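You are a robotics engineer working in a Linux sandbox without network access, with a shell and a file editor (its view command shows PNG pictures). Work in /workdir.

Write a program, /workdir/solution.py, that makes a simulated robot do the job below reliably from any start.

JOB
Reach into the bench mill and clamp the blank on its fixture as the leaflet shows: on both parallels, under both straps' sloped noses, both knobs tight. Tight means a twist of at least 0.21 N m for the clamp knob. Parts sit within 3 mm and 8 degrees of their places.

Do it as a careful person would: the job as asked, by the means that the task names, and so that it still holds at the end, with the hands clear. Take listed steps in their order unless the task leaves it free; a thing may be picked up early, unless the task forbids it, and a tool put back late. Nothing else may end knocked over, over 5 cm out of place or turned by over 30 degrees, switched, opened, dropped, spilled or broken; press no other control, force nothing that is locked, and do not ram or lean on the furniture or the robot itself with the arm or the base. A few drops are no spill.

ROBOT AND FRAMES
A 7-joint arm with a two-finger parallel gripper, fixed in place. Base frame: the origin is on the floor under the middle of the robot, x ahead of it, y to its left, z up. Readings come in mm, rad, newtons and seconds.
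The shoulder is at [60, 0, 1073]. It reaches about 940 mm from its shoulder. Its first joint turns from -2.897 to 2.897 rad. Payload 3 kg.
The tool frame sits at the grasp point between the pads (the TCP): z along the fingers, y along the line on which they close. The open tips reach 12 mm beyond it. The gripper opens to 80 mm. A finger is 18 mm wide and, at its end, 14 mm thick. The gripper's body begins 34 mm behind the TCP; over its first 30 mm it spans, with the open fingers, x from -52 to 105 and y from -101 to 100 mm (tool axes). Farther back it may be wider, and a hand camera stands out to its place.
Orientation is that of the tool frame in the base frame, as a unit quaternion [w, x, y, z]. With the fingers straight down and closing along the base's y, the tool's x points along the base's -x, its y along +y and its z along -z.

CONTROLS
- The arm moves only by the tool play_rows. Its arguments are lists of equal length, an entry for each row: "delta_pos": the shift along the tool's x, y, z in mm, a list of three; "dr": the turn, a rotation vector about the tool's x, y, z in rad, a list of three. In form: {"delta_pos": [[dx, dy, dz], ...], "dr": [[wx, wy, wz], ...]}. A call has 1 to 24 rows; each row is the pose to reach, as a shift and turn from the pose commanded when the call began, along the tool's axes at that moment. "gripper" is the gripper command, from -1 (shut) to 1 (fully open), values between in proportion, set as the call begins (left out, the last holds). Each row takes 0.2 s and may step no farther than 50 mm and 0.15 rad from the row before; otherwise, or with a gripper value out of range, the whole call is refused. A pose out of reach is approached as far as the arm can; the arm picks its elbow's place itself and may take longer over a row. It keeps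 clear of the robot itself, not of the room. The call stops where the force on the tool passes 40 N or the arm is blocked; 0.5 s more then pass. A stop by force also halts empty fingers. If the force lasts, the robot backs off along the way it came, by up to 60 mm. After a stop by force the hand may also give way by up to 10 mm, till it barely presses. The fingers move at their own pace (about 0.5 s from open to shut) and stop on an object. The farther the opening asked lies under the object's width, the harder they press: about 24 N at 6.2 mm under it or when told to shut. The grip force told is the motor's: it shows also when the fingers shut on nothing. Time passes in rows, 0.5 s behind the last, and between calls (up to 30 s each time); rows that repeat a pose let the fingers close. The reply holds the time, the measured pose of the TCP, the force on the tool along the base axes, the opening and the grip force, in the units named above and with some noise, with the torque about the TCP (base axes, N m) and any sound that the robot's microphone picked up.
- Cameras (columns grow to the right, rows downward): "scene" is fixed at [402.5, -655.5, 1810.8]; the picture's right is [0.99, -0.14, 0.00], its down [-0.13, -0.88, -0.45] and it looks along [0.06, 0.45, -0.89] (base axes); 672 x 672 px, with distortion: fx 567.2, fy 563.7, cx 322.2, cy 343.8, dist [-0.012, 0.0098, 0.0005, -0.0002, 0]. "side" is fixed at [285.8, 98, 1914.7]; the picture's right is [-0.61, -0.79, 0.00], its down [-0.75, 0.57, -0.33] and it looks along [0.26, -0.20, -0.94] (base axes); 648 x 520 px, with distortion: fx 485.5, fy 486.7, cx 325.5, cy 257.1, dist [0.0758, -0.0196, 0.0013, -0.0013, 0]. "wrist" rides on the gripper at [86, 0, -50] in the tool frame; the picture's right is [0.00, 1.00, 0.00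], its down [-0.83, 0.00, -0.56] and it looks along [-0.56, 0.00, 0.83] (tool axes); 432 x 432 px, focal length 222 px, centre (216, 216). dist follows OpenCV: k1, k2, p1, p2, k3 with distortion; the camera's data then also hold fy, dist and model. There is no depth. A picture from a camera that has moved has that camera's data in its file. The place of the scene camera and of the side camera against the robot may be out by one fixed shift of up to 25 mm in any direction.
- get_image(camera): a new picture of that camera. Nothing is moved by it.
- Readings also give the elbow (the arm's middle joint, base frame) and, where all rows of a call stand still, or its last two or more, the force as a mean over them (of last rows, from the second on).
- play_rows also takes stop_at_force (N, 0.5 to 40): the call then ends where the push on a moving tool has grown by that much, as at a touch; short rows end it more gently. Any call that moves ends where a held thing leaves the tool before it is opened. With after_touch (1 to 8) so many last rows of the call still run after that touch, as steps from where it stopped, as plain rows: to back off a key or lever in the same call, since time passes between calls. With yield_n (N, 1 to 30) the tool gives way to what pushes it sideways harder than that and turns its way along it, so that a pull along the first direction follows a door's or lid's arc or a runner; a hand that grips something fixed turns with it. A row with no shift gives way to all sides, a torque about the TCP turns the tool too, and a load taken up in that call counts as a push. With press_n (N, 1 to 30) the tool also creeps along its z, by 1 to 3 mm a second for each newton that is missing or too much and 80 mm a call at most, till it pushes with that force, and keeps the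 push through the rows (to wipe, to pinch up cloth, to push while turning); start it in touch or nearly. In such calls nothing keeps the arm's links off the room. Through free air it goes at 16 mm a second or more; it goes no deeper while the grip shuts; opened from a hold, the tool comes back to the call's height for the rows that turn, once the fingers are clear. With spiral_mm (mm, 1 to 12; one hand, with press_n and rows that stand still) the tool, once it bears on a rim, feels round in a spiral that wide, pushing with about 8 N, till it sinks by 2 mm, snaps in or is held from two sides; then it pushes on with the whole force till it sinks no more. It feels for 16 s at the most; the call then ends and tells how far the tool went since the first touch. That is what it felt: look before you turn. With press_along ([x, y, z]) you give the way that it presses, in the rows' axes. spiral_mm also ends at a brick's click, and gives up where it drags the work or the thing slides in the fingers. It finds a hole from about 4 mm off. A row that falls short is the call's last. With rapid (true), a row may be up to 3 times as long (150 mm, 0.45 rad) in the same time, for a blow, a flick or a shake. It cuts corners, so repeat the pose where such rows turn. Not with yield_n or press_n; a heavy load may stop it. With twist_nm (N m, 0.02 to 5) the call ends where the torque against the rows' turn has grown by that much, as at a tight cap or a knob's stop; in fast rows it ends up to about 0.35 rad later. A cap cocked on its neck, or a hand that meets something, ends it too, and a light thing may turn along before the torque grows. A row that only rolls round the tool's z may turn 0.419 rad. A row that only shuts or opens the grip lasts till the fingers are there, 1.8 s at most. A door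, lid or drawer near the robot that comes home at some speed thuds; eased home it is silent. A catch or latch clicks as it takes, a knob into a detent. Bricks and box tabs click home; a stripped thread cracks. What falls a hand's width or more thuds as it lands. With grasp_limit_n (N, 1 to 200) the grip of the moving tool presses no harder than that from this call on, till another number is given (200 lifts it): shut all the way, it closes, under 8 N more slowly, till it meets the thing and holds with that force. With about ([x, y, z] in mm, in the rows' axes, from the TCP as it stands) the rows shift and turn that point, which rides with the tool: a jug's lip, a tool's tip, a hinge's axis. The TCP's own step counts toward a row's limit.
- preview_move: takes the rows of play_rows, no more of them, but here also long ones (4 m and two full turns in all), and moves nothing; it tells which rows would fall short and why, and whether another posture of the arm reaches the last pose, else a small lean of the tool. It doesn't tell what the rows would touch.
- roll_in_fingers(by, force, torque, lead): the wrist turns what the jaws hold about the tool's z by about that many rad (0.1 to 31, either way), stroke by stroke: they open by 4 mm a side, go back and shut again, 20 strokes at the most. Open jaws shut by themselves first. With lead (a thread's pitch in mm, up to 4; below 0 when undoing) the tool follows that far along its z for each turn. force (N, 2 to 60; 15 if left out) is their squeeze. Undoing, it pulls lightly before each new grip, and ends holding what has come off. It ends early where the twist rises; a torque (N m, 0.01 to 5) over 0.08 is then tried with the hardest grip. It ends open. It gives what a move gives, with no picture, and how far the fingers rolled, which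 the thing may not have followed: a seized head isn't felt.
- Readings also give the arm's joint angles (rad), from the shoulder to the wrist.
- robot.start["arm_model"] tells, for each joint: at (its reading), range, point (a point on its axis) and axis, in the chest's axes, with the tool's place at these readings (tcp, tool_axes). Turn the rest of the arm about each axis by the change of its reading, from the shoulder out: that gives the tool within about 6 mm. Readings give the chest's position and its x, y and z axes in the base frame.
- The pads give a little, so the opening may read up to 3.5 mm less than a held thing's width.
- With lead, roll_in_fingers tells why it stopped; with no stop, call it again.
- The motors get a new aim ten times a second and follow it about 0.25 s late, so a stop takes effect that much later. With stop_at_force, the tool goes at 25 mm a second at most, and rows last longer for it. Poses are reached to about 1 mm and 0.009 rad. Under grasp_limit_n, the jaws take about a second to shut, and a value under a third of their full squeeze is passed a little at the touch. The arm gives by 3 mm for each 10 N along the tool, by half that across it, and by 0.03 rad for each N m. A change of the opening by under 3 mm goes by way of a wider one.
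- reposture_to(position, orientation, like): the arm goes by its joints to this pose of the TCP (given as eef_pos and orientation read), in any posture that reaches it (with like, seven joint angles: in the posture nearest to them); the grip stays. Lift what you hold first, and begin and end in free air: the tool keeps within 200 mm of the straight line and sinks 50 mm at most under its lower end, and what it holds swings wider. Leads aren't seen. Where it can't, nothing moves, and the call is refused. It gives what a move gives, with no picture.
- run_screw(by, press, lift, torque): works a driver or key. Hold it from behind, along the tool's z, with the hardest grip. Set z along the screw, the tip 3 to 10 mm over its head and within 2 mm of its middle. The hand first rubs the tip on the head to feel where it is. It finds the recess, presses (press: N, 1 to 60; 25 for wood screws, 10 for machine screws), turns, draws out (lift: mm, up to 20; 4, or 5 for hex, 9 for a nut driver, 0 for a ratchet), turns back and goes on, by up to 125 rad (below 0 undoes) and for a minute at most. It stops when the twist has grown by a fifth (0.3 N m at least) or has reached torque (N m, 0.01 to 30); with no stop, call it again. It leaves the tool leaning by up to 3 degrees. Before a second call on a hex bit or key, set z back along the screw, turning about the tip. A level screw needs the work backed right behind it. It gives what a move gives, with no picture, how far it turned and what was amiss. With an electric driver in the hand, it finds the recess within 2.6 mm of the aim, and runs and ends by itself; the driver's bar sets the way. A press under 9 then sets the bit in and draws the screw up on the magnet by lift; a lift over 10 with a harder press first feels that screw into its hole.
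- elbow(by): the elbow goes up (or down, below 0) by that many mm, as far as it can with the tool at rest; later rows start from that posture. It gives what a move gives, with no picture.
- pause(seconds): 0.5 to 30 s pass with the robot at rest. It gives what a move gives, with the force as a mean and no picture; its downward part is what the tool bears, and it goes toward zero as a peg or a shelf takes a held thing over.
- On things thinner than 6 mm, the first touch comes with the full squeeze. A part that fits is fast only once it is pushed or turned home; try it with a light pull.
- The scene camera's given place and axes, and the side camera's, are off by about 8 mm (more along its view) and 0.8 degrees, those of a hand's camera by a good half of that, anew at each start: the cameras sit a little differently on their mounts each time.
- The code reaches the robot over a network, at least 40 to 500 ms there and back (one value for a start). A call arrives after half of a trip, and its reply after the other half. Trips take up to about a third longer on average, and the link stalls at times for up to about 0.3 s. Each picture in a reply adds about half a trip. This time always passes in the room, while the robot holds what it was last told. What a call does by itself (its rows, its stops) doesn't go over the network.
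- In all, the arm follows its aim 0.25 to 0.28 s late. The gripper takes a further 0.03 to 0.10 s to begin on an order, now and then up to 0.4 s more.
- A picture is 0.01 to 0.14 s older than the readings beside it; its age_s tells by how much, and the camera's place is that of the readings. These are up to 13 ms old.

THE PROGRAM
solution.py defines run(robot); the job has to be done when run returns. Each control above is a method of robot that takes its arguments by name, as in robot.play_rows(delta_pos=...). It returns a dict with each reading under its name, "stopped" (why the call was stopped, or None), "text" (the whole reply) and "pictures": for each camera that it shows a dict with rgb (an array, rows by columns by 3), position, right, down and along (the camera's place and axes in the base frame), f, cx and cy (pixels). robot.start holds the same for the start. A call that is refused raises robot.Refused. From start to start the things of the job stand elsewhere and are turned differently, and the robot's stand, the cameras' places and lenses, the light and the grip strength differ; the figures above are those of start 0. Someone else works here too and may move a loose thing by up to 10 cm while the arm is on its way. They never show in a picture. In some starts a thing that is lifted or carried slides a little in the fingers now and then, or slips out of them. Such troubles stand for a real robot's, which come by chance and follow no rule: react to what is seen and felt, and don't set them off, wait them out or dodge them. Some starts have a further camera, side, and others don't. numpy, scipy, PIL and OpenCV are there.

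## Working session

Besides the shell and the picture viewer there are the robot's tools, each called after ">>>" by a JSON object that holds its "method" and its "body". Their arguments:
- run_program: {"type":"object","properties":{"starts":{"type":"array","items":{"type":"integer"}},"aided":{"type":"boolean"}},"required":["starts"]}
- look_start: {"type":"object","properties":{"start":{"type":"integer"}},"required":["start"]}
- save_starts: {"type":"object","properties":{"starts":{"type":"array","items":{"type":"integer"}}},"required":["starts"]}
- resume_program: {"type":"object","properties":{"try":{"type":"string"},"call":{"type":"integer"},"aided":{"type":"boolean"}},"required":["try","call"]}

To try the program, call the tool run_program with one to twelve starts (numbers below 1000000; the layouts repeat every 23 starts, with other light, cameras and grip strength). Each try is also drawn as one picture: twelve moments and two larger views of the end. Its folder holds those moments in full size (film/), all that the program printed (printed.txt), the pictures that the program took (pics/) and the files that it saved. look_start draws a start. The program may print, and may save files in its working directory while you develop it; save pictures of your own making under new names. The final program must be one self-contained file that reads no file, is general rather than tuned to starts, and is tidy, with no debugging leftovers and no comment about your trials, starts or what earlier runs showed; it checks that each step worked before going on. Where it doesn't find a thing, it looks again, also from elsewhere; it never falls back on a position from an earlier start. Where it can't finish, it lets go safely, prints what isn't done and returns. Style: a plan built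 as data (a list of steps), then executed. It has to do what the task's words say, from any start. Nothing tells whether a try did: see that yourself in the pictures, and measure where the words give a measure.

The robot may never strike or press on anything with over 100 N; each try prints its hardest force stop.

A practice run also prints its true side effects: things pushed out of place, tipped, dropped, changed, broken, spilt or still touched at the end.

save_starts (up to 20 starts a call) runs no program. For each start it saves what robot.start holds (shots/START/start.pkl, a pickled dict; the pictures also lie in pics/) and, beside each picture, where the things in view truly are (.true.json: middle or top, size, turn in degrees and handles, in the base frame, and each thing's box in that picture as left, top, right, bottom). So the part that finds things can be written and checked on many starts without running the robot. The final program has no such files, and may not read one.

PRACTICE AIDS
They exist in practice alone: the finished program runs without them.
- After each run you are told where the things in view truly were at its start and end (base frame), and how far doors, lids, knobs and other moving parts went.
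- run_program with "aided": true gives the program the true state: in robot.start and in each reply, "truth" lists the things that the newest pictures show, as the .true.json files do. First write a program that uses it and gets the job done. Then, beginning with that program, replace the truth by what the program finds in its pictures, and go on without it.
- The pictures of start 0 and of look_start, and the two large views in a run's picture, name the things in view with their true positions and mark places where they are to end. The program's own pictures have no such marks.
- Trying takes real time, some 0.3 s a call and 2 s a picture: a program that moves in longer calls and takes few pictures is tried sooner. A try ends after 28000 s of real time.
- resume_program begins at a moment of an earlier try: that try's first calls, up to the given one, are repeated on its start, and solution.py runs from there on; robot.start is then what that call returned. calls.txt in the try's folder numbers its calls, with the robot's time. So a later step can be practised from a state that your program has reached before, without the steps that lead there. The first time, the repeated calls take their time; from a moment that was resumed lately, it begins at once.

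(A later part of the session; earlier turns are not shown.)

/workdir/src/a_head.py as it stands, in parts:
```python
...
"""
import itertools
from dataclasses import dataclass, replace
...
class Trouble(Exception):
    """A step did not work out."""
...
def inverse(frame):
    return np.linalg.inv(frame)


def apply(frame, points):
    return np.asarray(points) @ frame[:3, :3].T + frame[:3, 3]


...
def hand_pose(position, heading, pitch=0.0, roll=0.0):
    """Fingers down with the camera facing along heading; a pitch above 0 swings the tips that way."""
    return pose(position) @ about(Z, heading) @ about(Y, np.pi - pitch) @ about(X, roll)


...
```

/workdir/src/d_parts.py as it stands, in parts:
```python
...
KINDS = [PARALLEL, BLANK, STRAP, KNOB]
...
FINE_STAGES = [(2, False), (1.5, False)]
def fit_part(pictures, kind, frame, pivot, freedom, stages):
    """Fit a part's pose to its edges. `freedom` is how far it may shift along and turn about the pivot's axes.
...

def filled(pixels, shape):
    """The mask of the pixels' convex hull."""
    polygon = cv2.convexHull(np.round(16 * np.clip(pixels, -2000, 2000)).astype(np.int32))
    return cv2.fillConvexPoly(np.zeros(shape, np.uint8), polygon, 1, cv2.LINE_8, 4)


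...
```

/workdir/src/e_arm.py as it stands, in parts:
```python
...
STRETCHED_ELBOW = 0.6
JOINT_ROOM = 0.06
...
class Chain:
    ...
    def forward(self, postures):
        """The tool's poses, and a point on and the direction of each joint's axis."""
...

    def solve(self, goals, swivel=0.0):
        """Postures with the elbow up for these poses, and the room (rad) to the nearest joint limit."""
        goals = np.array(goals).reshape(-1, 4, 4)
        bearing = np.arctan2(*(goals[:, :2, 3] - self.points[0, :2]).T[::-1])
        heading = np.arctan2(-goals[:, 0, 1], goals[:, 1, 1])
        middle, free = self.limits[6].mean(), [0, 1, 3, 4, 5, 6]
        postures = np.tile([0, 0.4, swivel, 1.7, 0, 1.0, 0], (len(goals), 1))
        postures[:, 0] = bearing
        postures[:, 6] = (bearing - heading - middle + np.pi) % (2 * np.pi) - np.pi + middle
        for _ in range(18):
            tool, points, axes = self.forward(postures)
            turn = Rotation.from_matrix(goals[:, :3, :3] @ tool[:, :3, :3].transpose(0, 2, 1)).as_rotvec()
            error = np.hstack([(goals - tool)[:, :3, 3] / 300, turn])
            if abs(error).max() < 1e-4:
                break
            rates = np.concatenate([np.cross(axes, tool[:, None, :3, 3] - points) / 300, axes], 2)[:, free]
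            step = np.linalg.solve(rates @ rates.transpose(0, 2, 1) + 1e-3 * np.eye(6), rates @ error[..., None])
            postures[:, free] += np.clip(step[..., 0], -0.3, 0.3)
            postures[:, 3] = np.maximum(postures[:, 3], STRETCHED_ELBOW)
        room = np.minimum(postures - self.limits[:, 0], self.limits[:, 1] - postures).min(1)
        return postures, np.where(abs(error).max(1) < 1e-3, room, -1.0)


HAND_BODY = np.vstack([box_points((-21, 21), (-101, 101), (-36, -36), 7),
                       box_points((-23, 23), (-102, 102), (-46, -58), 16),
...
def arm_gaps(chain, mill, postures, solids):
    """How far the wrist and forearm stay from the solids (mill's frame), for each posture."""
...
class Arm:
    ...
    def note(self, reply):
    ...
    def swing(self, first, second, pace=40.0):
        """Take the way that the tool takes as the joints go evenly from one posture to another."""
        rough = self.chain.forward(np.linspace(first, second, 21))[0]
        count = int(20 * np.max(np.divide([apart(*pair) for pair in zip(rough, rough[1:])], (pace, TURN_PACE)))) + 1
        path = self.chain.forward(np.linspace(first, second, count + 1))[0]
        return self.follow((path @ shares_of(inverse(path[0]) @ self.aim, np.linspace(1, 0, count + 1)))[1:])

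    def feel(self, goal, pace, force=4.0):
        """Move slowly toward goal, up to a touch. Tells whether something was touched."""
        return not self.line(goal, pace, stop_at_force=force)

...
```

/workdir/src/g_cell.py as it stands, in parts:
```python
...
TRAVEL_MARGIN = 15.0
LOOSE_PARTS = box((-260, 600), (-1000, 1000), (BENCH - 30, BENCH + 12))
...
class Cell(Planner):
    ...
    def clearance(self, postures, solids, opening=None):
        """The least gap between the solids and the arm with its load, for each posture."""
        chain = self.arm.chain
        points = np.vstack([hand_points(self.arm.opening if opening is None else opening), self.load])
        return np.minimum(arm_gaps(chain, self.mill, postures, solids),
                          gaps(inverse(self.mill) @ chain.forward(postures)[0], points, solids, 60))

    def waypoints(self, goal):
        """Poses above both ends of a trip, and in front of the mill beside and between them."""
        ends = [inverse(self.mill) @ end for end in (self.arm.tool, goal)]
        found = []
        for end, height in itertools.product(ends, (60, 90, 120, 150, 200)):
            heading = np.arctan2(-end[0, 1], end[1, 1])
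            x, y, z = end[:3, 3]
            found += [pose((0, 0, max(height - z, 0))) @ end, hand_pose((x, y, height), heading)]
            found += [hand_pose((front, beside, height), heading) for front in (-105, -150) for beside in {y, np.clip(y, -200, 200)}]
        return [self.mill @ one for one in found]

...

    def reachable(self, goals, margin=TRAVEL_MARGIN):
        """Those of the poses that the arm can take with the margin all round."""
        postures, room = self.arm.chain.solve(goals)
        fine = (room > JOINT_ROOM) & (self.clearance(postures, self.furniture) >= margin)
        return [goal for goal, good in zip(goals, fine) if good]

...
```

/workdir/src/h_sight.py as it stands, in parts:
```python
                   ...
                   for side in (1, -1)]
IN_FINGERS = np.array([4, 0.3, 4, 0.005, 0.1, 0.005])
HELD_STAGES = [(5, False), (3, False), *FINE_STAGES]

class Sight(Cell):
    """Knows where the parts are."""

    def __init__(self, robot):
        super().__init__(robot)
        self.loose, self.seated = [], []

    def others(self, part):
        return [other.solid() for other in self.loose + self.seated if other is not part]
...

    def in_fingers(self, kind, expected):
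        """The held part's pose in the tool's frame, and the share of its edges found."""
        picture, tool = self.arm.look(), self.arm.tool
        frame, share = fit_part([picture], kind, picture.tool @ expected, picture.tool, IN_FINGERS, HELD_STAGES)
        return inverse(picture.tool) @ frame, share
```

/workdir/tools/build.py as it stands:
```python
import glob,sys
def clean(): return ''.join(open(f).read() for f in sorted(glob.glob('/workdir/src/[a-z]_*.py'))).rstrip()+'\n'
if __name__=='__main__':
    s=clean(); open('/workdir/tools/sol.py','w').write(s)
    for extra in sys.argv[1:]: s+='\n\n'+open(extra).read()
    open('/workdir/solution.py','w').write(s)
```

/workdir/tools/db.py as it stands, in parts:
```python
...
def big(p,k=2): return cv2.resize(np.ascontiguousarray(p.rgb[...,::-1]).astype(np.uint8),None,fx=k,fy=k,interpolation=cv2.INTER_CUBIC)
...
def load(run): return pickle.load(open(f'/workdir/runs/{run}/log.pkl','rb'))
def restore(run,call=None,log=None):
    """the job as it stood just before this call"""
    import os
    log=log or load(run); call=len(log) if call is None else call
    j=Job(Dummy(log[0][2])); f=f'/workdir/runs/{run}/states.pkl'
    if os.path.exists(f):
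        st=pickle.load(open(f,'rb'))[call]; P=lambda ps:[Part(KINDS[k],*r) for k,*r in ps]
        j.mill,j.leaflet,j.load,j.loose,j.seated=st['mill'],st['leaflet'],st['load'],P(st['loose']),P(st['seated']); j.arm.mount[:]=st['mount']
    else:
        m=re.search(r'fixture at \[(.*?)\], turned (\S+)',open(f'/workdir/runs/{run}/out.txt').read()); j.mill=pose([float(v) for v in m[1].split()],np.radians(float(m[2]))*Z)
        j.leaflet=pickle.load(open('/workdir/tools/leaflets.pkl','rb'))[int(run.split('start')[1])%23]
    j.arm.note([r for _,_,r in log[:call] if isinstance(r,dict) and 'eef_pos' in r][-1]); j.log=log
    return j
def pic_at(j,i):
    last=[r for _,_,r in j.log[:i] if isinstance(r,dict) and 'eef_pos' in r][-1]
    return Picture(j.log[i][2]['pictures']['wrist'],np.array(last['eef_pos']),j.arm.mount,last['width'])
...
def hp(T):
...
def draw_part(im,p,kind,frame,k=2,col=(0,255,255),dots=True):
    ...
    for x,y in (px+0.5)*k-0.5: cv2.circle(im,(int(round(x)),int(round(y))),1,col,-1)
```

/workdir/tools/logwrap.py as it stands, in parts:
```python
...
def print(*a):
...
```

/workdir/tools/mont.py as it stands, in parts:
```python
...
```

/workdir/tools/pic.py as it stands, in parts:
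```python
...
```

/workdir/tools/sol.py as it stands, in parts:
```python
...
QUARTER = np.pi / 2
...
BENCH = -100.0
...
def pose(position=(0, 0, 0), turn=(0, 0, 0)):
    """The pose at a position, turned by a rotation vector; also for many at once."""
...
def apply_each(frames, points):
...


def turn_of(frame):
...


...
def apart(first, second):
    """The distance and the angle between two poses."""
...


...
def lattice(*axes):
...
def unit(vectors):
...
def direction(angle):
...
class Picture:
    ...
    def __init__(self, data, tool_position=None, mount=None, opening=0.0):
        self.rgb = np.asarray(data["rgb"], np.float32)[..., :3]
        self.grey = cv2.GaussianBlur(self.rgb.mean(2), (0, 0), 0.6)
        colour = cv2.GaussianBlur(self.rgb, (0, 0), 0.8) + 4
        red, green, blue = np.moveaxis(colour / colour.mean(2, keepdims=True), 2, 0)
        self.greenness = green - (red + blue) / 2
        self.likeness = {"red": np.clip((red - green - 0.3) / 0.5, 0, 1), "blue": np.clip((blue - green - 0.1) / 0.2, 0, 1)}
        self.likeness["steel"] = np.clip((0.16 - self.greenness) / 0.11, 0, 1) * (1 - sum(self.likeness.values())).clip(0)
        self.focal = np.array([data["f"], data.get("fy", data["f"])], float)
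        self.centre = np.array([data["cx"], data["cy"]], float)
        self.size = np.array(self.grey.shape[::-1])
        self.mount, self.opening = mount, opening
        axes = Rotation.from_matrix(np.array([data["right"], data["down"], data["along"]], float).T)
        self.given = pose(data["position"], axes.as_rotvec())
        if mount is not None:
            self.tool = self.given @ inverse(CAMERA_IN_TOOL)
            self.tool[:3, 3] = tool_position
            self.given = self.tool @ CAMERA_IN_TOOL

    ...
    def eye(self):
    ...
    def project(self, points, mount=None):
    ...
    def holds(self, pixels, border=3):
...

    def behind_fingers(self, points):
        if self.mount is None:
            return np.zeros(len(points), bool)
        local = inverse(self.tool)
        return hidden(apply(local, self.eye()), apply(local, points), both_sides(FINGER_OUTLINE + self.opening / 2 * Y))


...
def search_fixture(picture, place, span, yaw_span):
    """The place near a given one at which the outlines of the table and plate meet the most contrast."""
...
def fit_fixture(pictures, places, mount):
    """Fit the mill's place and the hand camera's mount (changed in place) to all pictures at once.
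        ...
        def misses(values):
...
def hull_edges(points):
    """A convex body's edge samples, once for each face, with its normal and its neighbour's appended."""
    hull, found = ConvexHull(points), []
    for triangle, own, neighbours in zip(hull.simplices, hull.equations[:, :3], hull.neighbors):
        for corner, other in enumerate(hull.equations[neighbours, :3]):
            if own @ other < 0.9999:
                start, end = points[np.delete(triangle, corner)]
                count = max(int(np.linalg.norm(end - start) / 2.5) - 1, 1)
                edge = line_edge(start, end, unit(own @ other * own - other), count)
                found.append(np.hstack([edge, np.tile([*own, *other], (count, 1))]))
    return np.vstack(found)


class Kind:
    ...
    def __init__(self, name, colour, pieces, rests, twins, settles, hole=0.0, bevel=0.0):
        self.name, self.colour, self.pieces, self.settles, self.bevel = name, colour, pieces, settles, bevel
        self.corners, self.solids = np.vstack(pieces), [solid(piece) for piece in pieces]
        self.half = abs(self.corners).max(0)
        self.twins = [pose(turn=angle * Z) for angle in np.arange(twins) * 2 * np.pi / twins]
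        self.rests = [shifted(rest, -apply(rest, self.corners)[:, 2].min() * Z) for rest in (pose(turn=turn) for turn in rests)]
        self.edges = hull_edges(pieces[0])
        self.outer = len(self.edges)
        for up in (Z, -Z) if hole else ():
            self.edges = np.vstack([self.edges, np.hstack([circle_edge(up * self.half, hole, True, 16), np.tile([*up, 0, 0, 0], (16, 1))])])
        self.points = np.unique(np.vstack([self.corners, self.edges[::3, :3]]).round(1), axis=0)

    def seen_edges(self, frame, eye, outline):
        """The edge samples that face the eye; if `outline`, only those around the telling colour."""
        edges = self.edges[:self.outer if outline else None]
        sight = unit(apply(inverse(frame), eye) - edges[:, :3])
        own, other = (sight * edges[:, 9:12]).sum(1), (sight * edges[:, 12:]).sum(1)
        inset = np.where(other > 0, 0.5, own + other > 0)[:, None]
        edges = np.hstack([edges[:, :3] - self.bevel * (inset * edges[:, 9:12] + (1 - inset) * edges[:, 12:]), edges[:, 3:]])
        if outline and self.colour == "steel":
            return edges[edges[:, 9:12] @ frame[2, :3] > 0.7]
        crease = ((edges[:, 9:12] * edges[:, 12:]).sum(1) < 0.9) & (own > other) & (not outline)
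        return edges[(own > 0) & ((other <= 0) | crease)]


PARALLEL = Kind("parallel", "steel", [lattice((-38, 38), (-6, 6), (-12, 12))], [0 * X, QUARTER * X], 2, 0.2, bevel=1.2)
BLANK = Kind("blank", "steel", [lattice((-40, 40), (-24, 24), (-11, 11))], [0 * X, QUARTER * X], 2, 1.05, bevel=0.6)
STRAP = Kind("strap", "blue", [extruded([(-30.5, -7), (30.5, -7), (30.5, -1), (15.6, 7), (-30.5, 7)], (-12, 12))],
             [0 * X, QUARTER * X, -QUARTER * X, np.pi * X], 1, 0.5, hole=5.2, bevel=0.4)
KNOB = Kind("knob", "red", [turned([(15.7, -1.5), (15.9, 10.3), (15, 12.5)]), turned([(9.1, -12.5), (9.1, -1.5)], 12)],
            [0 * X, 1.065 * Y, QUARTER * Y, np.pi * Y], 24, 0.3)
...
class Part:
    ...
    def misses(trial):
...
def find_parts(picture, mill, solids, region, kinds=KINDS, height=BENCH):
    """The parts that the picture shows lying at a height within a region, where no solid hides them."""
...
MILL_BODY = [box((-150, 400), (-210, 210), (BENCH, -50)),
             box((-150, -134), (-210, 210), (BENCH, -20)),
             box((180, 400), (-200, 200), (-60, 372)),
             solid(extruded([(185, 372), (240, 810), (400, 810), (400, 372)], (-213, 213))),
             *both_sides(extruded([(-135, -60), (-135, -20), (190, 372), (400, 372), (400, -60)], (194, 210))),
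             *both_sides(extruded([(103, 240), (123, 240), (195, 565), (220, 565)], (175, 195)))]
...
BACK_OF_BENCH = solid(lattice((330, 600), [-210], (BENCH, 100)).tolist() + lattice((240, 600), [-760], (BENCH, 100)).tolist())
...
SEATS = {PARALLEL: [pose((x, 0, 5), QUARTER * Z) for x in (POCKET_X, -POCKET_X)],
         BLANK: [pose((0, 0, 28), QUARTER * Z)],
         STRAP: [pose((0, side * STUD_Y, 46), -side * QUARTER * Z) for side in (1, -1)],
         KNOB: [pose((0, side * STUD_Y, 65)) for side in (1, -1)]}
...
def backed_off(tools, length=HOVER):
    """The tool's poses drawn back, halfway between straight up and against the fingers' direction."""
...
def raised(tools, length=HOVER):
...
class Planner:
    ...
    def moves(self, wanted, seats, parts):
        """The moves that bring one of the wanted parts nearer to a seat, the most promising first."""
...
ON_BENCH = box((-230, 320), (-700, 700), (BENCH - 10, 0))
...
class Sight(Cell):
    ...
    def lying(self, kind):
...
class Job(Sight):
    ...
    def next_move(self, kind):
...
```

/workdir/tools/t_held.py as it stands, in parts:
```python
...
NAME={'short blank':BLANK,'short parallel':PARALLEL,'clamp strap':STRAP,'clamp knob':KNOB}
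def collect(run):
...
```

```bash
cd /workdir && python3 - <<'E'
def sub(f,a,b,n=1):
    s=open(f).read(); assert a in s,(f,a); open(f,'w').write(s.replace(a,b) if n==0 else s.replace(a,b,n))
def between(f,a,b,new):
    s=open(f).read(); i=s.index(a); j=s.index(b,i); open(f,'w').write(s[:i]+new+s[j:])
f='src/e_arm.py'
between(f,'    def solve(','HAND_BODY =','''    def misses(self, postures, goals):
        """How far the tool is from each goal, and how fast each joint changes that."""
        tool, points, axes = self.forward(postures)
        turn = Rotation.from_matrix(goals[:, :3, :3] @ tool[:, :3, :3].transpose(0, 2, 1)).as_rotvec()
        rates = np.concatenate([np.cross(axes, tool[:, None, :3, 3] - points) / 300, axes], 2)
        return np.hstack([(goals - tool)[:, :3, 3] / 300, turn]), rates

    def bearing(self, positions):
        return np.arctan2(*(positions[..., :2] - self.points[0, :2]).T[::-1])

    def solve(self, goals):
        """Postures with the elbow up for these poses, and the room (rad) to the nearest joint limit."""
        goals = np.array(goals).reshape(-1, 4, 4)
        heading = np.arctan2(-goals[:, 0, 1], goals[:, 1, 1])
        middle, free = self.limits[6].mean(), [0, 1, 3, 4, 5, 6]
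        postures = np.tile([0, 0.4, 0, 1.7, 0, 1.0, 0], (len(goals), 1))
        postures[:, 0] = self.bearing(goals[:, :3, 3])
        postures[:, 6] = (postures[:, 0] - heading - middle + np.pi) % (2 * np.pi) - np.pi + middle
        for _ in range(18):
            error, rates = self.misses(postures, goals)
            if abs(error).max() < 1e-4:
                break
            rates = rates[:, free]
            step = np.linalg.solve(rates @ rates.transpose(0, 2, 1) + 1e-3 * np.eye(6), rates @ error[..., None])
            postures[:, free] += np.clip(step[..., 0], -0.3, 0.3)
            postures[:, 3] = np.maximum(postures[:, 3], STRETCHED_ELBOW)
        room = np.minimum(postures - self.limits[:, 0], self.limits[:, 1] - postures).min(1)
        return postures, np.where(abs(error).max(1) < 1e-3, room, -1.0)

    def track(self, posture, path):
        """The postures of an arm that follows a path of the tool with the least motion of its joints."""
        found = []
        for goal in path:
            (error,), (rates,) = self.misses(posture[None], goal[None])
            step = np.linalg.pinv(rates.T) @ error
            free = (posture + step > self.limits[:, 0]) & (posture + step < self.limits[:, 1])
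            posture = posture + np.linalg.pinv(rates.T * free, 0.01) @ error
            found.append(posture)
        return np.array(found)


''')
sub(f,'''    def feel(self''','''    def settle(self, posture):
        """Bring the elbow back to where a posture has it; the tool stays."""
        if abs(self.joints - posture).max() > 0.12:
            *vector, w = Rotation.from_matrix(self.aim[:3, :3]).as_quat().tolist()
            with contextlib.suppress(self.robot.Refused):
                self.note(self.robot.reposture_to(position=self.aim[:3, 3].tolist(), orientation=[w, *vector], like=posture.tolist()))

    def feel(self''')
sub('src/a_head.py','import itertools','import contextlib\nimport heapq\nimport itertools')
f='src/g_cell.py'
between(f,'    def waypoints(','    def reachable(','''    def waypoints(self, ends, postures):
        """Poses above both ends of a trip, and in front of the mill beside and between them."""
        rolls = np.clip(postures[:, 6], *(self.chain.limits[6] + (0.3, -0.3)))
        found, spots = [], set()
        for end, height in itertools.product(inverse(self.mill) @ ends, (60, 90, 120, 160, 210)):
            x, y, z = end[:3, 3].round()
            found += [self.mill @ raised(end, height - z)] if height > z + 5 else []
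            spots |= {(x, y, height), *((front, beside, height) for front in (-105, -150) for beside in (y, np.clip(y, -200, 200)))}
        spots = apply(self.mill, sorted(spots))
        return found + [one for roll in rolls[:1 + (np.ptp(rolls) > 0.2)] for one in hand_pose(spots, self.chain.bearing(spots) - roll)]

    def passable(self, first, second, margins, solids, opening):
        """Whether the arm keeps the margins (at the start, on the way, at the end) between two postures."""
        postures = np.linspace(first, second, int(abs(first - second).max() / 0.06) + 8)
        needed = np.interp(np.linspace(0, 1, len(postures)), (0, 0.3, 0.7, 1), np.repeat(margins, (1, 2, 1))) - 3
        if (self.clearance(postures, solids, opening) < needed).any():
            return False
        postures = self.chain.track(first, self.chain.forward(postures)[0])
        return (arm_gaps(self.chain, self.mill, postures, solids) > needed - 3).all()

    def route(self, goal, margin=TRAVEL_MARGIN, opening=None):
        """The postures on the shortest chain of joint moves to goal that keeps the margin."""
        ends = np.array([self.arm.tool, goal])
        postures, room = self.chain.solve(ends)
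        if room[1] < -JOINT_ROOM:
            return None
        postures[0] = self.arm.joints
        solids = self.furniture + [LOOSE_PARTS]
        between, room = self.chain.solve(self.waypoints(ends, postures))
        postures = np.vstack([postures, between[(room > JOINT_ROOM) & (self.clearance(between, solids, opening) >= margin)]])
        margins = np.minimum(self.clearance(postures[:2], solids, opening), margin).tolist() + [margin] * len(between)
        places = (inverse(self.mill) @ self.chain.forward(postures)[0])[:, :3, 3]
        lengths = np.linalg.norm(places[:, None] - places, axis=2) + 20 * abs(postures[:, None, 6] - postures[:, 6])
        tolls = np.r_[0, 0, 40 + 2 * (-105 - places[2:, 0]).clip(0)]
        queue, done = [(0.0, 0.0, [0])], set()
        while queue:
            _, cost, path = heapq.heappop(queue)
            last = path[-1]
            if last in done or (last and not self.passable(*postures[path[-2:]], (margins[path[-2]], margin, margins[last]), solids, opening)):
                continue
            if last == 1:
                return list(postures[path])
            done.add(last)
            for index in set(range(len(postures))) - done:
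                total = cost + tolls[index] + lengths[last, index]
                heapq.heappush(queue, (total + lengths[index, 1], total, path + [index]))
        return self.route(goal, margin / 2, opening) if margin > 10 else None

    def travel(self, goal, margin=TRAVEL_MARGIN):
        postures = self.route(goal, margin)
        if postures is None:
            raise Trouble("no free way for the arm")
        for first, second in zip(postures, postures[1:]):
            if not self.arm.swing(first, second, 30 if len(self.load) else 40):
                raise Trouble(f"the arm was stopped on its way ({self.arm.reply['stopped']})")
            self.arm.settle(second)

''')
E
python3 tools/build.py tools/logwrap.py; cd tools; export OMP_NUM_THREADS=1 OPENBLAS_NUM_THREADS=1
cat > /tmp/a.py <<'E'
from db import *
import time
def dbg(j,goal,opening=None):
    t=time.time(); r=j.route(goal,opening=opening); print('%.1fs'%(time.time()-t),r and [hp(T) for T in inverse(j.mill)@j.chain.forward(np.array(r))[0]])
j=restore('014_start25')
m=next(j.moves(j.lying(STRAP),SEATS[STRAP][1:],j.loose+j.seated)); dbg(j,j.mill@backed_off(m.part.frame@m.grasp.holds),0)
j=restore('014_start41',87); j2=restore('014_start41',log=j.log)
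m=j.next_move(STRAP); print(m.way,m.cost,hp(m.goal@m.grasp.holds)); dbg(j2,j.mill@raised(m.goal@m.grasp.holds,40))
for a,b in ((28,30),(38,42),(49,52),(71,74)):
    j=restore('014_start41',a,j.log); dbg(j,restore('014_start41',b+1,j.log).arm.tool)
E
PYTHONPATH=$PYTHONPATH:. timeout 300 python3 /tmp/a.py
```

```text
1.1s ['[  0.  60. 123.] h89 p-0.11 r-0.00', '[-105. -200.  210.] h-2 p0.00 r0.00', '[  -2. -283.  160.] h-120 p-0.76 r0.00', '[  -2. -283.   -6.] h-120 p-0.76 r-0.00']
seat 3.9697646025965403 [-0. 62. 56.] h-90 p0.00 r0.00
0.1s ['[   2. -510.  -10.] h-130 p-0.00 r0.00', '[-105. -200.  210.] h-102 p-0.00 r0.00', '[-0. 62. 96.] h-90 p-0.00 r0.00']
0.3s ['[-188.  278.   -6.] h-69 p-0.13 r0.00', '[-105.  200.  120.] h-61 p-0.00 r0.00', '[-105.    5.  160.] h-78 p-0.00 r0.00', '[19.  5. 67.] h-89 p-0.11 r0.00']
1.8s ['[ 16.  12. 101.] h-89 p-0.02 r0.00', '[ 15.  12. 160.] h-148 p0.00 r-0.00', '[-105.  200.  160.] h-127 p0.00 r-0.00', '[-105.  296.   90.] h-121 p0.00 r-0.00', '[  8. 296.  -6.] h-113 p0.25 r-0.00']
0.6s ['[ 10. 297.  -5.] h-112 p0.25 r-0.00', '[-105.  296.   90.] h-121 p0.00 r-0.00', '[-105.  200.  160.] h4 p0.00 r-0.00', '[-23.  -1.  66.] h-0 p0.30 r-0.01']
0.7s ['[-28. 372.  -9.] h172 p-0.00 r-0.00', '[-105.  200.  210.] h111 p0.00 r-0.00', '[-0. -0. 90.] h89 p0.00 r-0.00', '[ 0. -0. 71.] h90 p-0.01 r-0.01']
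```

```bash
cd /workdir/tools; export OMP_NUM_THREADS=1 OPENBLAS_NUM_THREADS=1; sed -i 's/tolls = np.r_\[0, 0, 40 + 2 \* (-105 - places\[2:, 0\]).clip(0)\]/tolls = np.r_[0, 0, 25 + 2 * (-105 - places[2:, 0]).clip(0) + 0.8 * (places[2:, 2] - 90).clip(0) * bool(len(self.load))]/' ../src/g_cell.py; python3 pic.py a.png 4 1600 014_start26:3 5 7 9 11 13 15 17
```

```text
(no output)
```

View /workdir/view/a.png

```text
read_image /workdir/view/a.png failed: ret.returncode=1, ret.stderr=b'convert: the picture is 6400x3200 pixels; each side may be at most 4096\n'
```

```bash
cd /workdir/tools; python3 pic.py a.png 4 400 014_start26:3 5 7 9 11 13 15 17
```

```text
(no output)
```

View /workdir/view/a.png

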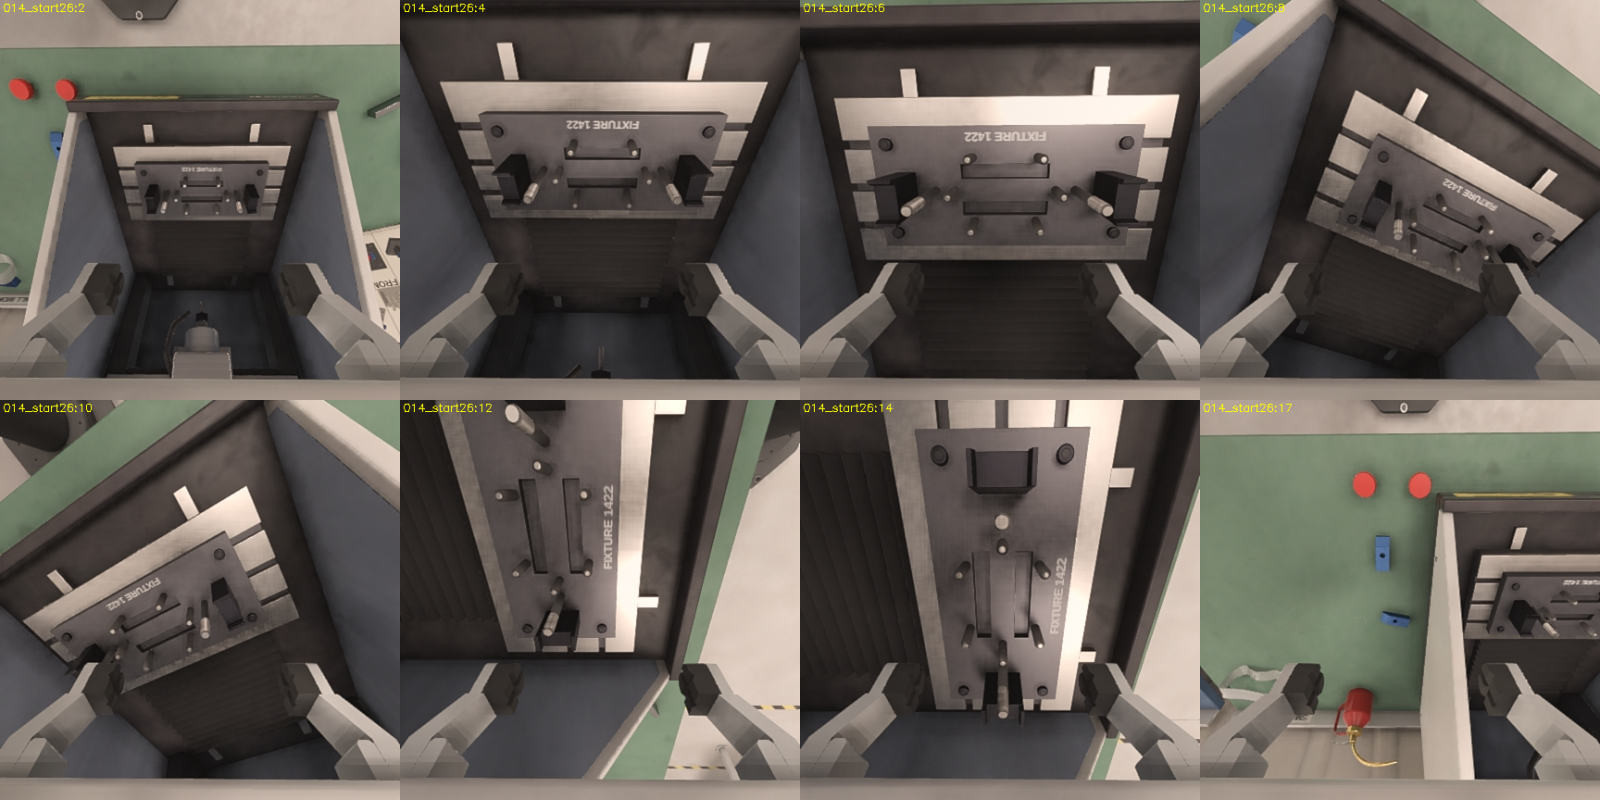

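```bash
cd /workdir && python3 - <<'E'
def sub(f,a,b,n=1):
    s=open(f).read(); assert a in s,(f,a); open(f,'w').write(s.replace(a,b) if n==0 else s.replace(a,b,n))
def between(f,a,b,new):
    s=open(f).read(); i=s.index(a); j=s.index(b,i) if b else len(s); open(f,'w').write(s[:i]+new+s[j:])
f='src/h_sight.py'
between(f,'IN_FINGERS =','class Sight','\n\n')
between(f,'    def in_fingers(',None,'')
sub('src/d_parts.py','def filled(','''CLOSE_STAGES = [(4, False), (2.5, False), *FINE_STAGES]
JUST_GRIPPED = np.array([1, 0.1, 0.05, 1e-3, 1e-3, 1e-3]), lattice((0, 4, -4), [0], [0])
CARRIED = np.array([0.07, 0.05, 1, 1e-3, 0.02, 1e-3]), lattice([0], (0, -3, -6, -10), (0, 0.1, -0.1, 0.22, -0.22, 0.36, -0.36))


def fit_held(picture, kind, held, freedom, starts):
    """A held part's pose in the tool's frame, and the share of its edges found.

    Between the pads it can shift level, sink, and turn about them; `starts` are first guesses of these.
    """
    pivot, across = picture.tool.copy(), picture.tool[:3, 1]
    pivot[:3, 0] = unit(np.cross(across, Z))
    pivot[:3, 2] = np.cross(pivot[:3, 0], across)
    fits = []
    for shift, rise, turn in starts:
        start = pivot @ pose((shift, 0, rise), turn * Y) @ inverse(pivot) @ picture.tool @ held
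        frame, share = fit_part([picture], kind, start, pivot, freedom, CLOSE_STAGES)
        gap, angle = apart(frame, picture.tool @ held)
        fits.append((share - 0.005 * gap - 0.3 * angle, inverse(picture.tool) @ frame, share))
        if share > 0.7 and gap < 1.5:
            break
    return max(fits, key=lambda fit: fit[0])[1:]


def filled(''')
s=open('tools/db.py').read()
s=s.replace("int(run.split('start')[1])%23]\n","int(run.split('start')[1])%23]\n        j.log=log; ps=[pic_at(j,i) for i,l in enumerate(log) if l[0]=='get_image'][:7]; pl=np.r_[j.mill[:3,3],turn_of(j.mill)[2]]; fit_fixture(ps,[search_fixture(p,pl,14,.015) for p in ps],j.arm.mount)\n")
open('tools/db.py','w').write(s)
E
python3 tools/build.py; cd tools; export OMP_NUM_THREADS=1 OPENBLAS_NUM_THREADS=1
cat > t_h2.py <<'E'
from t_held import *
rng=np.random.default_rng(0); R={k:[] for k in KINDS}
for run in sys.argv[1:]:
    j,out=collect(run)
    for c in out:
        (i,p,t),(i2,p2,t2)=c[:2]; k=NAME[t['name']]
        if t['tilt']>3 or t2['tilt']>9: continue
        h=np.arctan2(-p.tool[0,1],p.tool[1,1]); yaw=np.radians(t['yaw'])+np.pi; yaw=h+np.round((yaw-h)/QUARTER)*QUARTER
        F=pose(np.array(t['centre'])+direction(h)*rng.normal()*1.5,yaw*Z); F[2,3]=j.mill[2,3]+BENCH+k.half[2]
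        held=inverse(p.tool)@F; held[:3,3]-=held[1,3]*Y
        h1,s1=fit_held(p,k,held,*JUST_GRIPPED); h2,s2=fit_held(p2,k,h1,*CARRIED)
        G=p2.tool@h2; e=G[:3,3]-t2['centre']; hh=np.arctan2(-p2.tool[0,1],p2.tool[1,1]); tl=np.degrees(np.arccos(G[2,2]))
        row=[e@direction(hh),e@direction(hh+QUARTER),e[2],tl-t2['tilt'],s1,s2]; R[k].append(row)
        if max(abs(e[:2]))>1.3 or abs(e[2])>2.2 or abs(row[3])>2 or min(s1,s2)<0.45: print(run,i,i2,k.name,np.array(row))
for k in KINDS: print(k.name,len(R[k]),np.mean(R[k],0),np.std(R[k],0))
E
timeout 550 python3 t_h2.py 013_start13 013_start18 013_start19 013_start2 013_start21 013_start3 014_start25 014_start26 014_start41
```

```text
013_start13 29 34 parallel [-3.3   0.47 -3.25  0.51  0.66  0.45]
013_start18 26 31 parallel [-1.35  0.2  -8.91 -0.49  0.49  0.63]
013_start18 50 54 parallel [ 1.07  0.02 -9.51 -0.16  0.2   0.47]
013_start18 80 85 parallel [-1.32  0.29  1.09  0.34  0.88  0.55]
013_start18 101 106 blank [-1.57 -0.11  1.27 -0.4   0.52  0.57]
013_start19 149 153 knob [-0.55 -0.2   1.66  0.19  0.02  0.76]
013_start19 190 193 knob [-5.45  0.28  0.59  0.17  0.3   0.63]
013_start2 26 31 parallel [-1.37 -0.19  0.89  0.15  0.72  0.66]
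013_start21 181 187 parallel [-1.38  0.43 -8.75  0.56  0.39  0.69]
013_start21 409 413 knob [ 0.26  0.31 -0.16  0.25  0.13  0.48]
014_start25 27 31 parallel [ 0.07  0.27 -6.72  0.17  0.63  0.69]
014_start26 26 31 parallel [-1.7  -0.61  0.91 -0.49  0.64  0.75]
014_start26 200 205 knob [ 0.99  0.07 -0.13  0.61  0.    0.58]
014_start41 26 31 parallel [ 0.33  0.05 -8.   -0.18  0.46  0.66]
014_start41 47 52 parallel [-1.55 -0.43  0.26 -1.61  0.38  0.7 ]
parallel 19 [-0.67 -0.02 -2.09 -0.02  0.6   0.66] [1.04 0.31 3.91 0.67 0.16 0.09]
blank 8 [-0.56 -0.06  0.32 -0.06  0.71  0.77] [0.63 0.32 0.56 0.53 0.09 0.1 ]
strap 10 [-0.11  0.07  0.17 -0.06  0.67  0.71] [0.48 0.22 0.57 0.52 0.08 0.07]
knob 12 [-0.66  0.01  0.6   0.27  0.5   0.69] [1.54 0.35 0.47 0.17 0.28 0.11]
```

```bash
cd /workdir/tools; export OMP_NUM_THREADS=1 OPENBLAS_NUM_THREADS=1
cat > /tmp/a.py <<'E'
from t_held import *
ims=[]
for run,ids in (('014_start25',[27]),('014_start41',[26,47]),('014_start26',[200])):
    j,out=collect(run)
    for c in out:
        (i,p,t),(i2,p2,t2)=c[:2]; k=NAME[t['name']]
        if i not in ids: continue
        h=np.arctan2(-p.tool[0,1],p.tool[1,1]); yaw=np.radians(t['yaw'])+np.pi; yaw=h+np.round((yaw-h)/QUARTER)*QUARTER
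        F=pose(np.array(t['centre']),yaw*Z); F[2,3]=j.mill[2,3]+BENCH+k.half[2]
        held=inverse(p.tool)@F; held[:3,3]-=held[1,3]*Y
        h1,s1=fit_held(p,k,held,*JUST_GRIPPED); h2,s2=fit_held(p2,k,h1,*CARRIED); print(i,s1,s2,(p2.tool@h2)[:3,3]-t2['centre'])
        a=big(p); draw_part(a,p,k,p.tool@h1); b=big(p2); draw_part(b,p2,k,p2.tool@h2)
        ims.append(np.vstack([a[380:800,240:630],b[380:800,240:630]]))
cv2.imwrite('/workdir/view/a.png',np.hstack(ims))
E
PYTHONPATH=$PYTHONPATH:. timeout 100 python3 /tmp/a.py
```

```text
27 0.6265060240963856 0.7108433734939759 [-0.33  2.61 -5.62]
26 0.4819277108433735 0.6626506024096386 [ 0.05 -0.14 -7.94]
47 0.3211009174311927 0.6972477064220184 [-0.53 -0.42 -2.37]
200 0.0 0.6666666666666666 [-0.07 -0.28  0.35]
```

View /workdir/view/a.png

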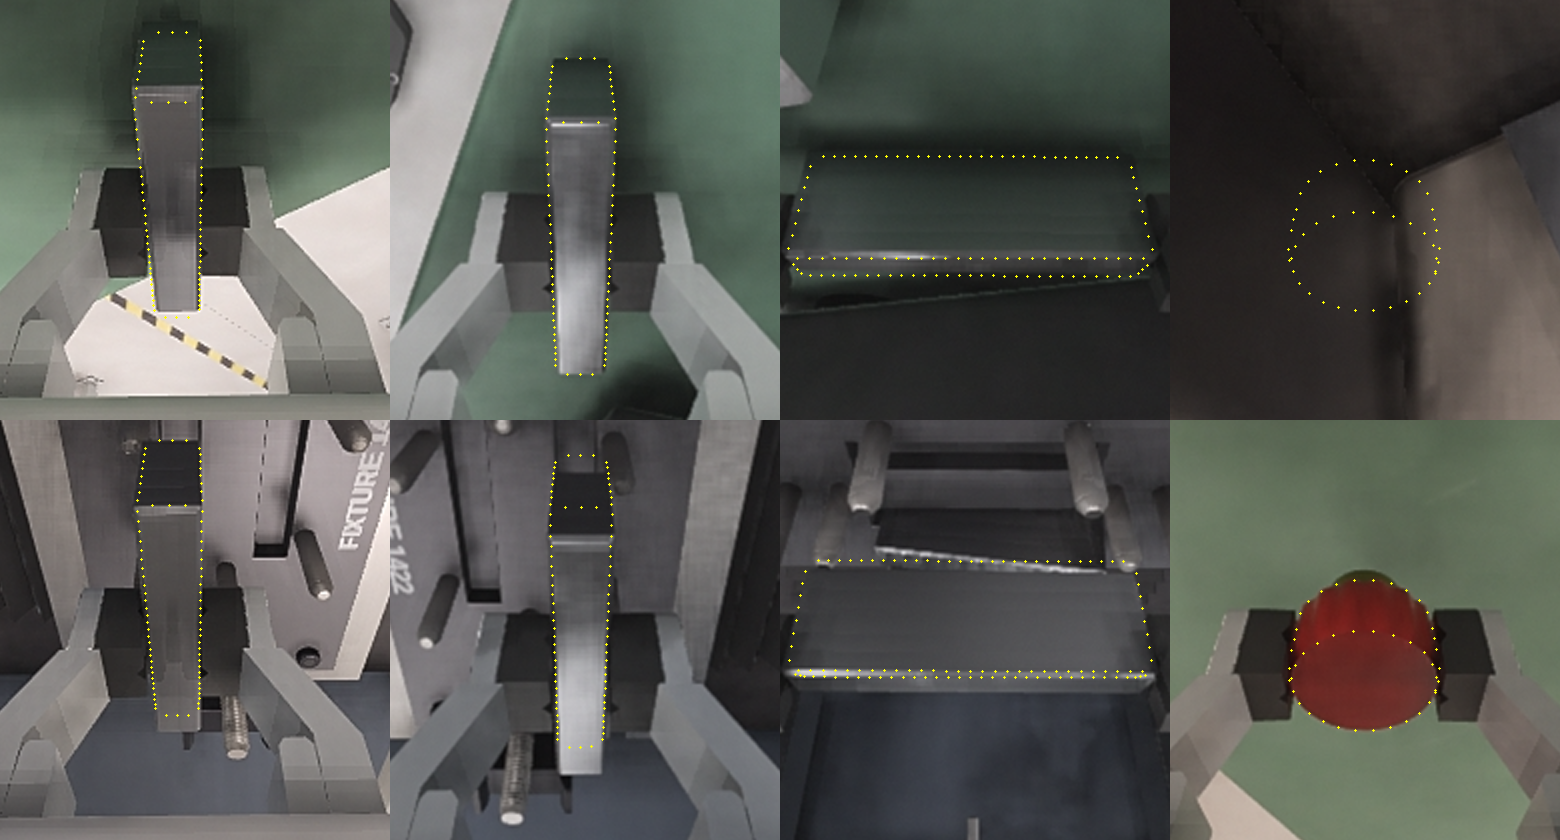

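```bash
cd /workdir && python3 - <<'E'
def sub(f,a,b,n=1):
    s=open(f).read(); assert a in s,(f,a); open(f,'w').write(s.replace(a,b) if n==0 else s.replace(a,b,n))
def between(f,a,b,new):
    s=open(f).read(); i=s.index(a); j=s.index(b,i) if b else len(s); open(f,'w').write(s[:i]+new+s[j:])
f='src/d_parts.py'
sub(f,'''                count = max(int(np.linalg.norm(end - start) / 2.5) - 1, 1)
''','''                length = np.linalg.norm(end - start)
                count = int(7 + length / 10) if own @ other < 0.9 and length > 5 else max(int(length / 3), 1)
''')
sub(f,'self.edges[::3, :3]]).round(1)','self.edges[:self.outer, :3]]).round(1)')
between(f,'    def seen_edges(','PARALLEL = Kind','''    def facing(self, eyes, outline=False):
        """For each eye (in the part's frame) which edge samples it sees, and where their bevels put them."""
        points, normals, neighbours = self.edges[:, :3], self.edges[:, 9:12], self.edges[:, 12:]
        own, other = (eyes @ some.T - (points * some).sum(1) for some in (normals, neighbours))
        crease = ((normals * neighbours).sum(1) < 0.9) & (own > other) & (not outline)
        inset = np.where(other > 0, 0.5, own + other > 0)[..., None]
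        return (own > 0) & ((other <= 0) | crease), points - self.bevel * (inset * normals + (1 - inset) * neighbours)

    def seen_edges(self, frame, eye, outline):
        """The edge samples that face the eye; if `outline`, only those around the telling colour."""
        seen, points = self.facing(apply(inverse(frame), eye), outline)
        if outline:
            seen = self.edges[:, 9:12] @ frame[2, :3] > 0.7 if self.colour == "steel" else seen & self.edges[:, 12:].any(1)
        return np.hstack([points, self.edges[:, 3:]])[seen]


''')
between(f,'CLOSE_STAGES =','def filled(','''def edge_support(picture, kind, frames, blur=0.8):
    """For each pose, how well (0 to 1) the part's edges lie on edges of the picture."""
    found, tensor = [], picture.edge_tensor(blur)
    for some in np.array_split(frames, len(frames) // 500 + 1):
        seen, points = kind.facing(apply_each(inverse(some), picture.eye()[None])[:, 0])
        which, index = np.nonzero(seen)
        points = np.einsum("nij,nj->ni", some[which, :3, :3], points[seen]) + some[which, :3, 3]
        at = picture.project(points)
        x, y = unit(picture.project(points + np.einsum("nij,nj->ni", some[which, :3, :3], kind.edges[index, 3:6])) - at).T
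        column, row = (at + 0.5).clip(0, picture.size - 1).astype(int).T
        xx, xy, yy = tensor[row, column].T
        strength = np.sqrt(((xx - yy) * (y * y - x * x) - 4 * xy * x * y).clip(0))
        found.append(np.bincount(which, strength / (strength + 0.03) * picture.holds(at), len(some)) / seen.sum(1).clip(1))
    return np.concatenate(found)


JUST_GRIPPED = np.array([0.3, 0.1, 0.05, 1e-3, 1e-3, 1e-3]), lattice(np.arange(-6, 6.1, 0.4), [0], [0])
CARRIED = np.array([0.1, 0.05, 0.3, 1e-3, 0.01, 1e-3]), lattice((-0.7, 0, 0.7), np.arange(-14, 2, 0.7), np.arange(-20, 21) * 0.02)


def fit_held(picture, kind, held, freedom, changes):
    """A held part's pose in the tool's frame, and the share of its edges found.

    Between the pads it can shift level, sink, and turn about them; `changes` are the values to try.
    """
    pivot, across = picture.tool.copy(), picture.tool[:3, 1]
    pivot[:3, 0] = unit(np.cross(across, Z))
    pivot[:3, 2] = np.cross(pivot[:3, 0], across)
    shift, rise, turn = changes.T
    frames = pivot @ pose(np.c_[shift, 0 * shift, rise], np.outer(turn, Y)) @ inverse(pivot) @ picture.tool @ held
    scores = edge_support(picture, kind, frames) - abs(changes) @ (0.01, 0.004, 0.25)
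    frame, share = fit_part([picture], kind, frames[scores.argmax()], pivot, freedom, FINE_STAGES)
    return inverse(picture.tool) @ frame, share


''')
f='src/b_camera.py'
sub(f,'''    def behind_fingers(self''','''    def edge_tensor(self, blur):
        """For each pixel the products xx, xy and yy of the colours' relative slopes."""
        if blur not in self.tensors:
            y, x = np.gradient(np.log(cv2.GaussianBlur(self.rgb, (0, 0), blur) + 25), axis=(0, 1))
            self.tensors[blur] = blur * np.stack([(x * x).mean(2), (x * y).mean(2), (y * y).mean(2)], 2)
        return self.tensors[blur]

    def behind_fingers(self''')
sub(f,'self.mount, self.opening = mount, opening','self.mount, self.opening, self.tensors = mount, opening, {}')
E
python3 tools/build.py; cd tools; export OMP_NUM_THREADS=1 OPENBLAS_NUM_THREADS=1
python3 -c "
from sol import *
print([(len(k.edges),len(k.points)) for k in KINDS])"
time timeout 550 python3 t_h2.py 013_start13 013_start18 013_start19 013_start2 013_start21 013_start3 014_start25 014_start26 014_start41
```

```text
[(248, 132), (280, 148), (310, 149), (336, 264)]
013_start13 29 34 parallel [-2.21  0.5  -0.07 -0.02  0.56  0.53]
013_start18 26 31 parallel [-1.6   0.23  1.27  0.2   0.59  0.54]
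013_start18 50 54 parallel [  0.3    0.06 -13.84  -0.94   0.25   0.4 ]
013_start18 80 85 parallel [-2.25  0.26  2.59  1.71  0.79  0.73]
013_start18 101 106 blank [ 0.1  -0.08  0.33 -0.83  0.33  0.84]
013_start19 46 51 parallel [ 0.72  0.09  0.43 -0.73  0.42  0.43]
013_start19 149 153 knob [-1.68 -0.19  2.68  1.06  0.    0.71]
013_start19 190 193 knob [-1.54  0.24  0.57  0.29  0.17  0.67]
013_start2 26 31 parallel [-1.52 -0.21  1.83  1.55  0.71  0.79]
013_start21 181 187 parallel [-0.43  0.47 -0.36  1.1   0.36  0.45]
013_start21 371 374 knob [ 1.26 -0.48 -0.35  3.15  0.65  0.56]
013_start21 409 413 knob [-0.27  0.3   0.52  0.05  0.13  0.57]
014_start26 200 205 knob [0.27 0.07 0.39 0.31 0.02 0.67]
014_start41 47 52 parallel [-1.56 -0.42 -0.05 -0.03  0.54  0.66]
parallel 19 [-0.48 -0.02 -0.42  0.44  0.58  0.68] [0.97 0.31 3.3  0.8  0.13 0.14]
blank 8 [ 0.19 -0.06 -0.02  0.06  0.66  0.81] [0.47 0.32 0.32 0.77 0.15 0.05]
strap 10 [0.08 0.08 0.34 0.03 0.69 0.7 ] [0.59 0.22 0.53 0.45 0.07 0.08]
knob 12 [-0.32  0.01  0.66  0.68  0.5   0.7 ] [0.87 0.34 0.68 0.84 0.3  0.08]
real	0m13.857s
user	0m12.536s
sys	0m1.308s
```

```bash
cd /workdir/tools; export OMP_NUM_THREADS=1 OPENBLAS_NUM_THREADS=1
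cat > t_h2.py <<'E'
from t_held import *
import os
def gather(run):
    f=f'/tmp/held_{run}.pkl'
    j,out=collect(run); old=pickle.load(open(f,'rb')) if os.path.exists(f) else {}
    for c in out:
        (i,p,t),(i2,p2,t2)=c[:2]; k=NAME[t['name']]
        if t['tilt']>3 or t2['tilt']>9: continue
        if i not in old:
            i0=max(n for n in range(i) if j.log[n][0]=='get_image')
            P=find_parts(pic_at(j,i0),j.mill,MILL_BODY+[BACK_OF_BENCH,j.leaflet],ON_BENCH,[k])
            old[i]=min((j.mill@q.frame for q in P),key=lambda F:np.linalg.norm(F[:3,3]-t['centre']))
        yield k,old[i],c[0],c[1]
    pickle.dump(old,open(f,'wb'))
if __name__=='__main__':
  R={k:[] for k in KINDS}
  for run in sys.argv[1:]:
    for k,F,(i,p,t),(i2,p2,t2) in gather(run):
        h=np.arctan2(-p.tool[0,1],p.tool[1,1]); e0=(F[:3,3]-t['centre'])@direction(h)
        if k is not KNOB:
            yaw=turn_of(F)[2]; F=pose(F[:3,3],(h+np.round((yaw-h)/QUARTER)*QUARTER)*Z)
        held=inverse(p.tool)@F; held[:3,3]-=held[1,3]*Y
        h1,s1=fit_held(p,k,held,*JUST_GRIPPED); e1=((p.tool@h1)[:3,3]-t['centre'])@direction(h)
        h2,s2=fit_held(p2,k,held,*CARRIED)
        G=p2.tool@h2; e=G[:3,3]-t2['centre']; hh=np.arctan2(-p2.tool[0,1],p2.tool[1,1]); tl=np.degrees(np.arccos(G[2,2]))
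        row=[e0,e1,e@direction(hh),e@direction(hh+QUARTER),e[2],tl-t2['tilt'],s1,s2]; R[k].append(row)
        if max(abs(e[:2]))>1.3 or abs(e[2])>2.2 or abs(row[5])>2 or s2<0.45 or abs(e0)>1.3: print(run,i,i2,k.name,np.array(row))
  for k in KINDS: print(k.name,len(R[k]),np.mean(R[k],0),np.std(R[k],0))
E
time timeout 550 python3 t_h2.py 013_start13 013_start18 013_start19 013_start2 013_start21 013_start3 014_start25 014_start26 014_start41
```

```text
013_start13 29 34 parallel [-0.95 -2.35 -1.4   0.49 -0.36 -0.21  0.51  0.59]
013_start18 50 54 parallel [  0.63  -0.03   0.27   0.07 -13.82  -0.94   0.25   0.4 ]
013_start19 190 193 knob [-1.05 -1.44 -1.42  0.27  0.56  0.3   0.23  0.63]
013_start21 181 187 parallel [-0.25 -0.66  0.03  0.56 -0.58  1.27  0.36  0.41]Traceback (most recent call last):
  File "/workdir/tools/t_h2.py", line 18, in <module>
    for k,F,(i,p,t),(i2,p2,t2) in gather(run):
                                  ~~~~~~^^^^^
  File "/workdir/tools/t_h2.py", line 12, in gather
    old[i]=min((j.mill@q.frame for q in P),key=lambda F:np.linalg.norm(F[:3,3]-t['centre']))
           ~~~^^^^^^^^^^^^^^^^^^^^^^^^^^^^^^^^^^^^^^^^^^^^^^^^^^^^^^^^^^^^^^^^^^^^^^^^^^^^^^
ValueError: min() iterable argument is empty

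real	0m24.390s
user	0m22.830s
sys	0m1.592s
```

```bash
cd /workdir/tools; export OMP_NUM_THREADS=1 OPENBLAS_NUM_THREADS=1
sed -i 's/            old\[i\]=min(/            if not P: print("none",run,i0,k.name); continue\n            old[i]=min(/' t_h2.py
timeout 550 python3 t_h2.py 013_start13 013_start18 013_start19 013_start2 013_start21 013_start3 014_start25 014_start26 014_start41 | tail -n +5
cat > /tmp/a.py <<'E'
from t_h2 import *
ims=[]
for run,ids in (('013_start13',[29]),('013_start18',[50]),('013_start19',[190]),('013_start21',[181])):
    for k,F,(i,p,t),(i2,p2,t2) in gather(run):
        if i not in ids: continue
        h=np.arctan2(-p.tool[0,1],p.tool[1,1])
        if k is not KNOB: yaw=turn_of(F)[2]; F=pose(F[:3,3],(h+np.round((yaw-h)/QUARTER)*QUARTER)*Z)
        held=inverse(p.tool)@F; held[:3,3]-=held[1,3]*Y
        h2,s2=fit_held(p2,k,held,*CARRIED)
        a=big(p); draw_part(a,p,k,p.tool@held); b=big(p2); draw_part(b,p2,k,p2.tool@h2)
        ims.append(np.vstack([a[380:800,240:630],b[380:800,240:630]]))
cv2.imwrite('/workdir/view/a.png',np.hstack(ims))
E
PYTHONPATH=$PYTHONPATH:. timeout 100 python3 /tmp/a.py
```

```text
none 013_start21 405 knob
none 014_start26 196 knob
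parallel 19 [-0.31 -0.85 -0.04 -0.02 -0.83  0.33  0.59  0.67] [0.51 0.68 0.61 0.31 3.11 0.81 0.13 0.14]
blank 8 [-0.44 -0.14  0.15 -0.06  0.08  0.1   0.67  0.82] [0.29 0.39 0.25 0.32 0.42 0.65 0.14 0.04]
strap 10 [-0.21 -0.22 -0.03  0.09  0.19 -0.14  0.68  0.7 ] [0.25 0.28 0.55 0.23 0.41 0.68 0.05 0.07]
knob 10 [-0.21 -0.42 -0.3  -0.02  0.64  0.42  0.58  0.69] [0.38 0.62 0.58 0.36 0.45 0.29 0.23 0.07]
none 013_start21 405 knob
```

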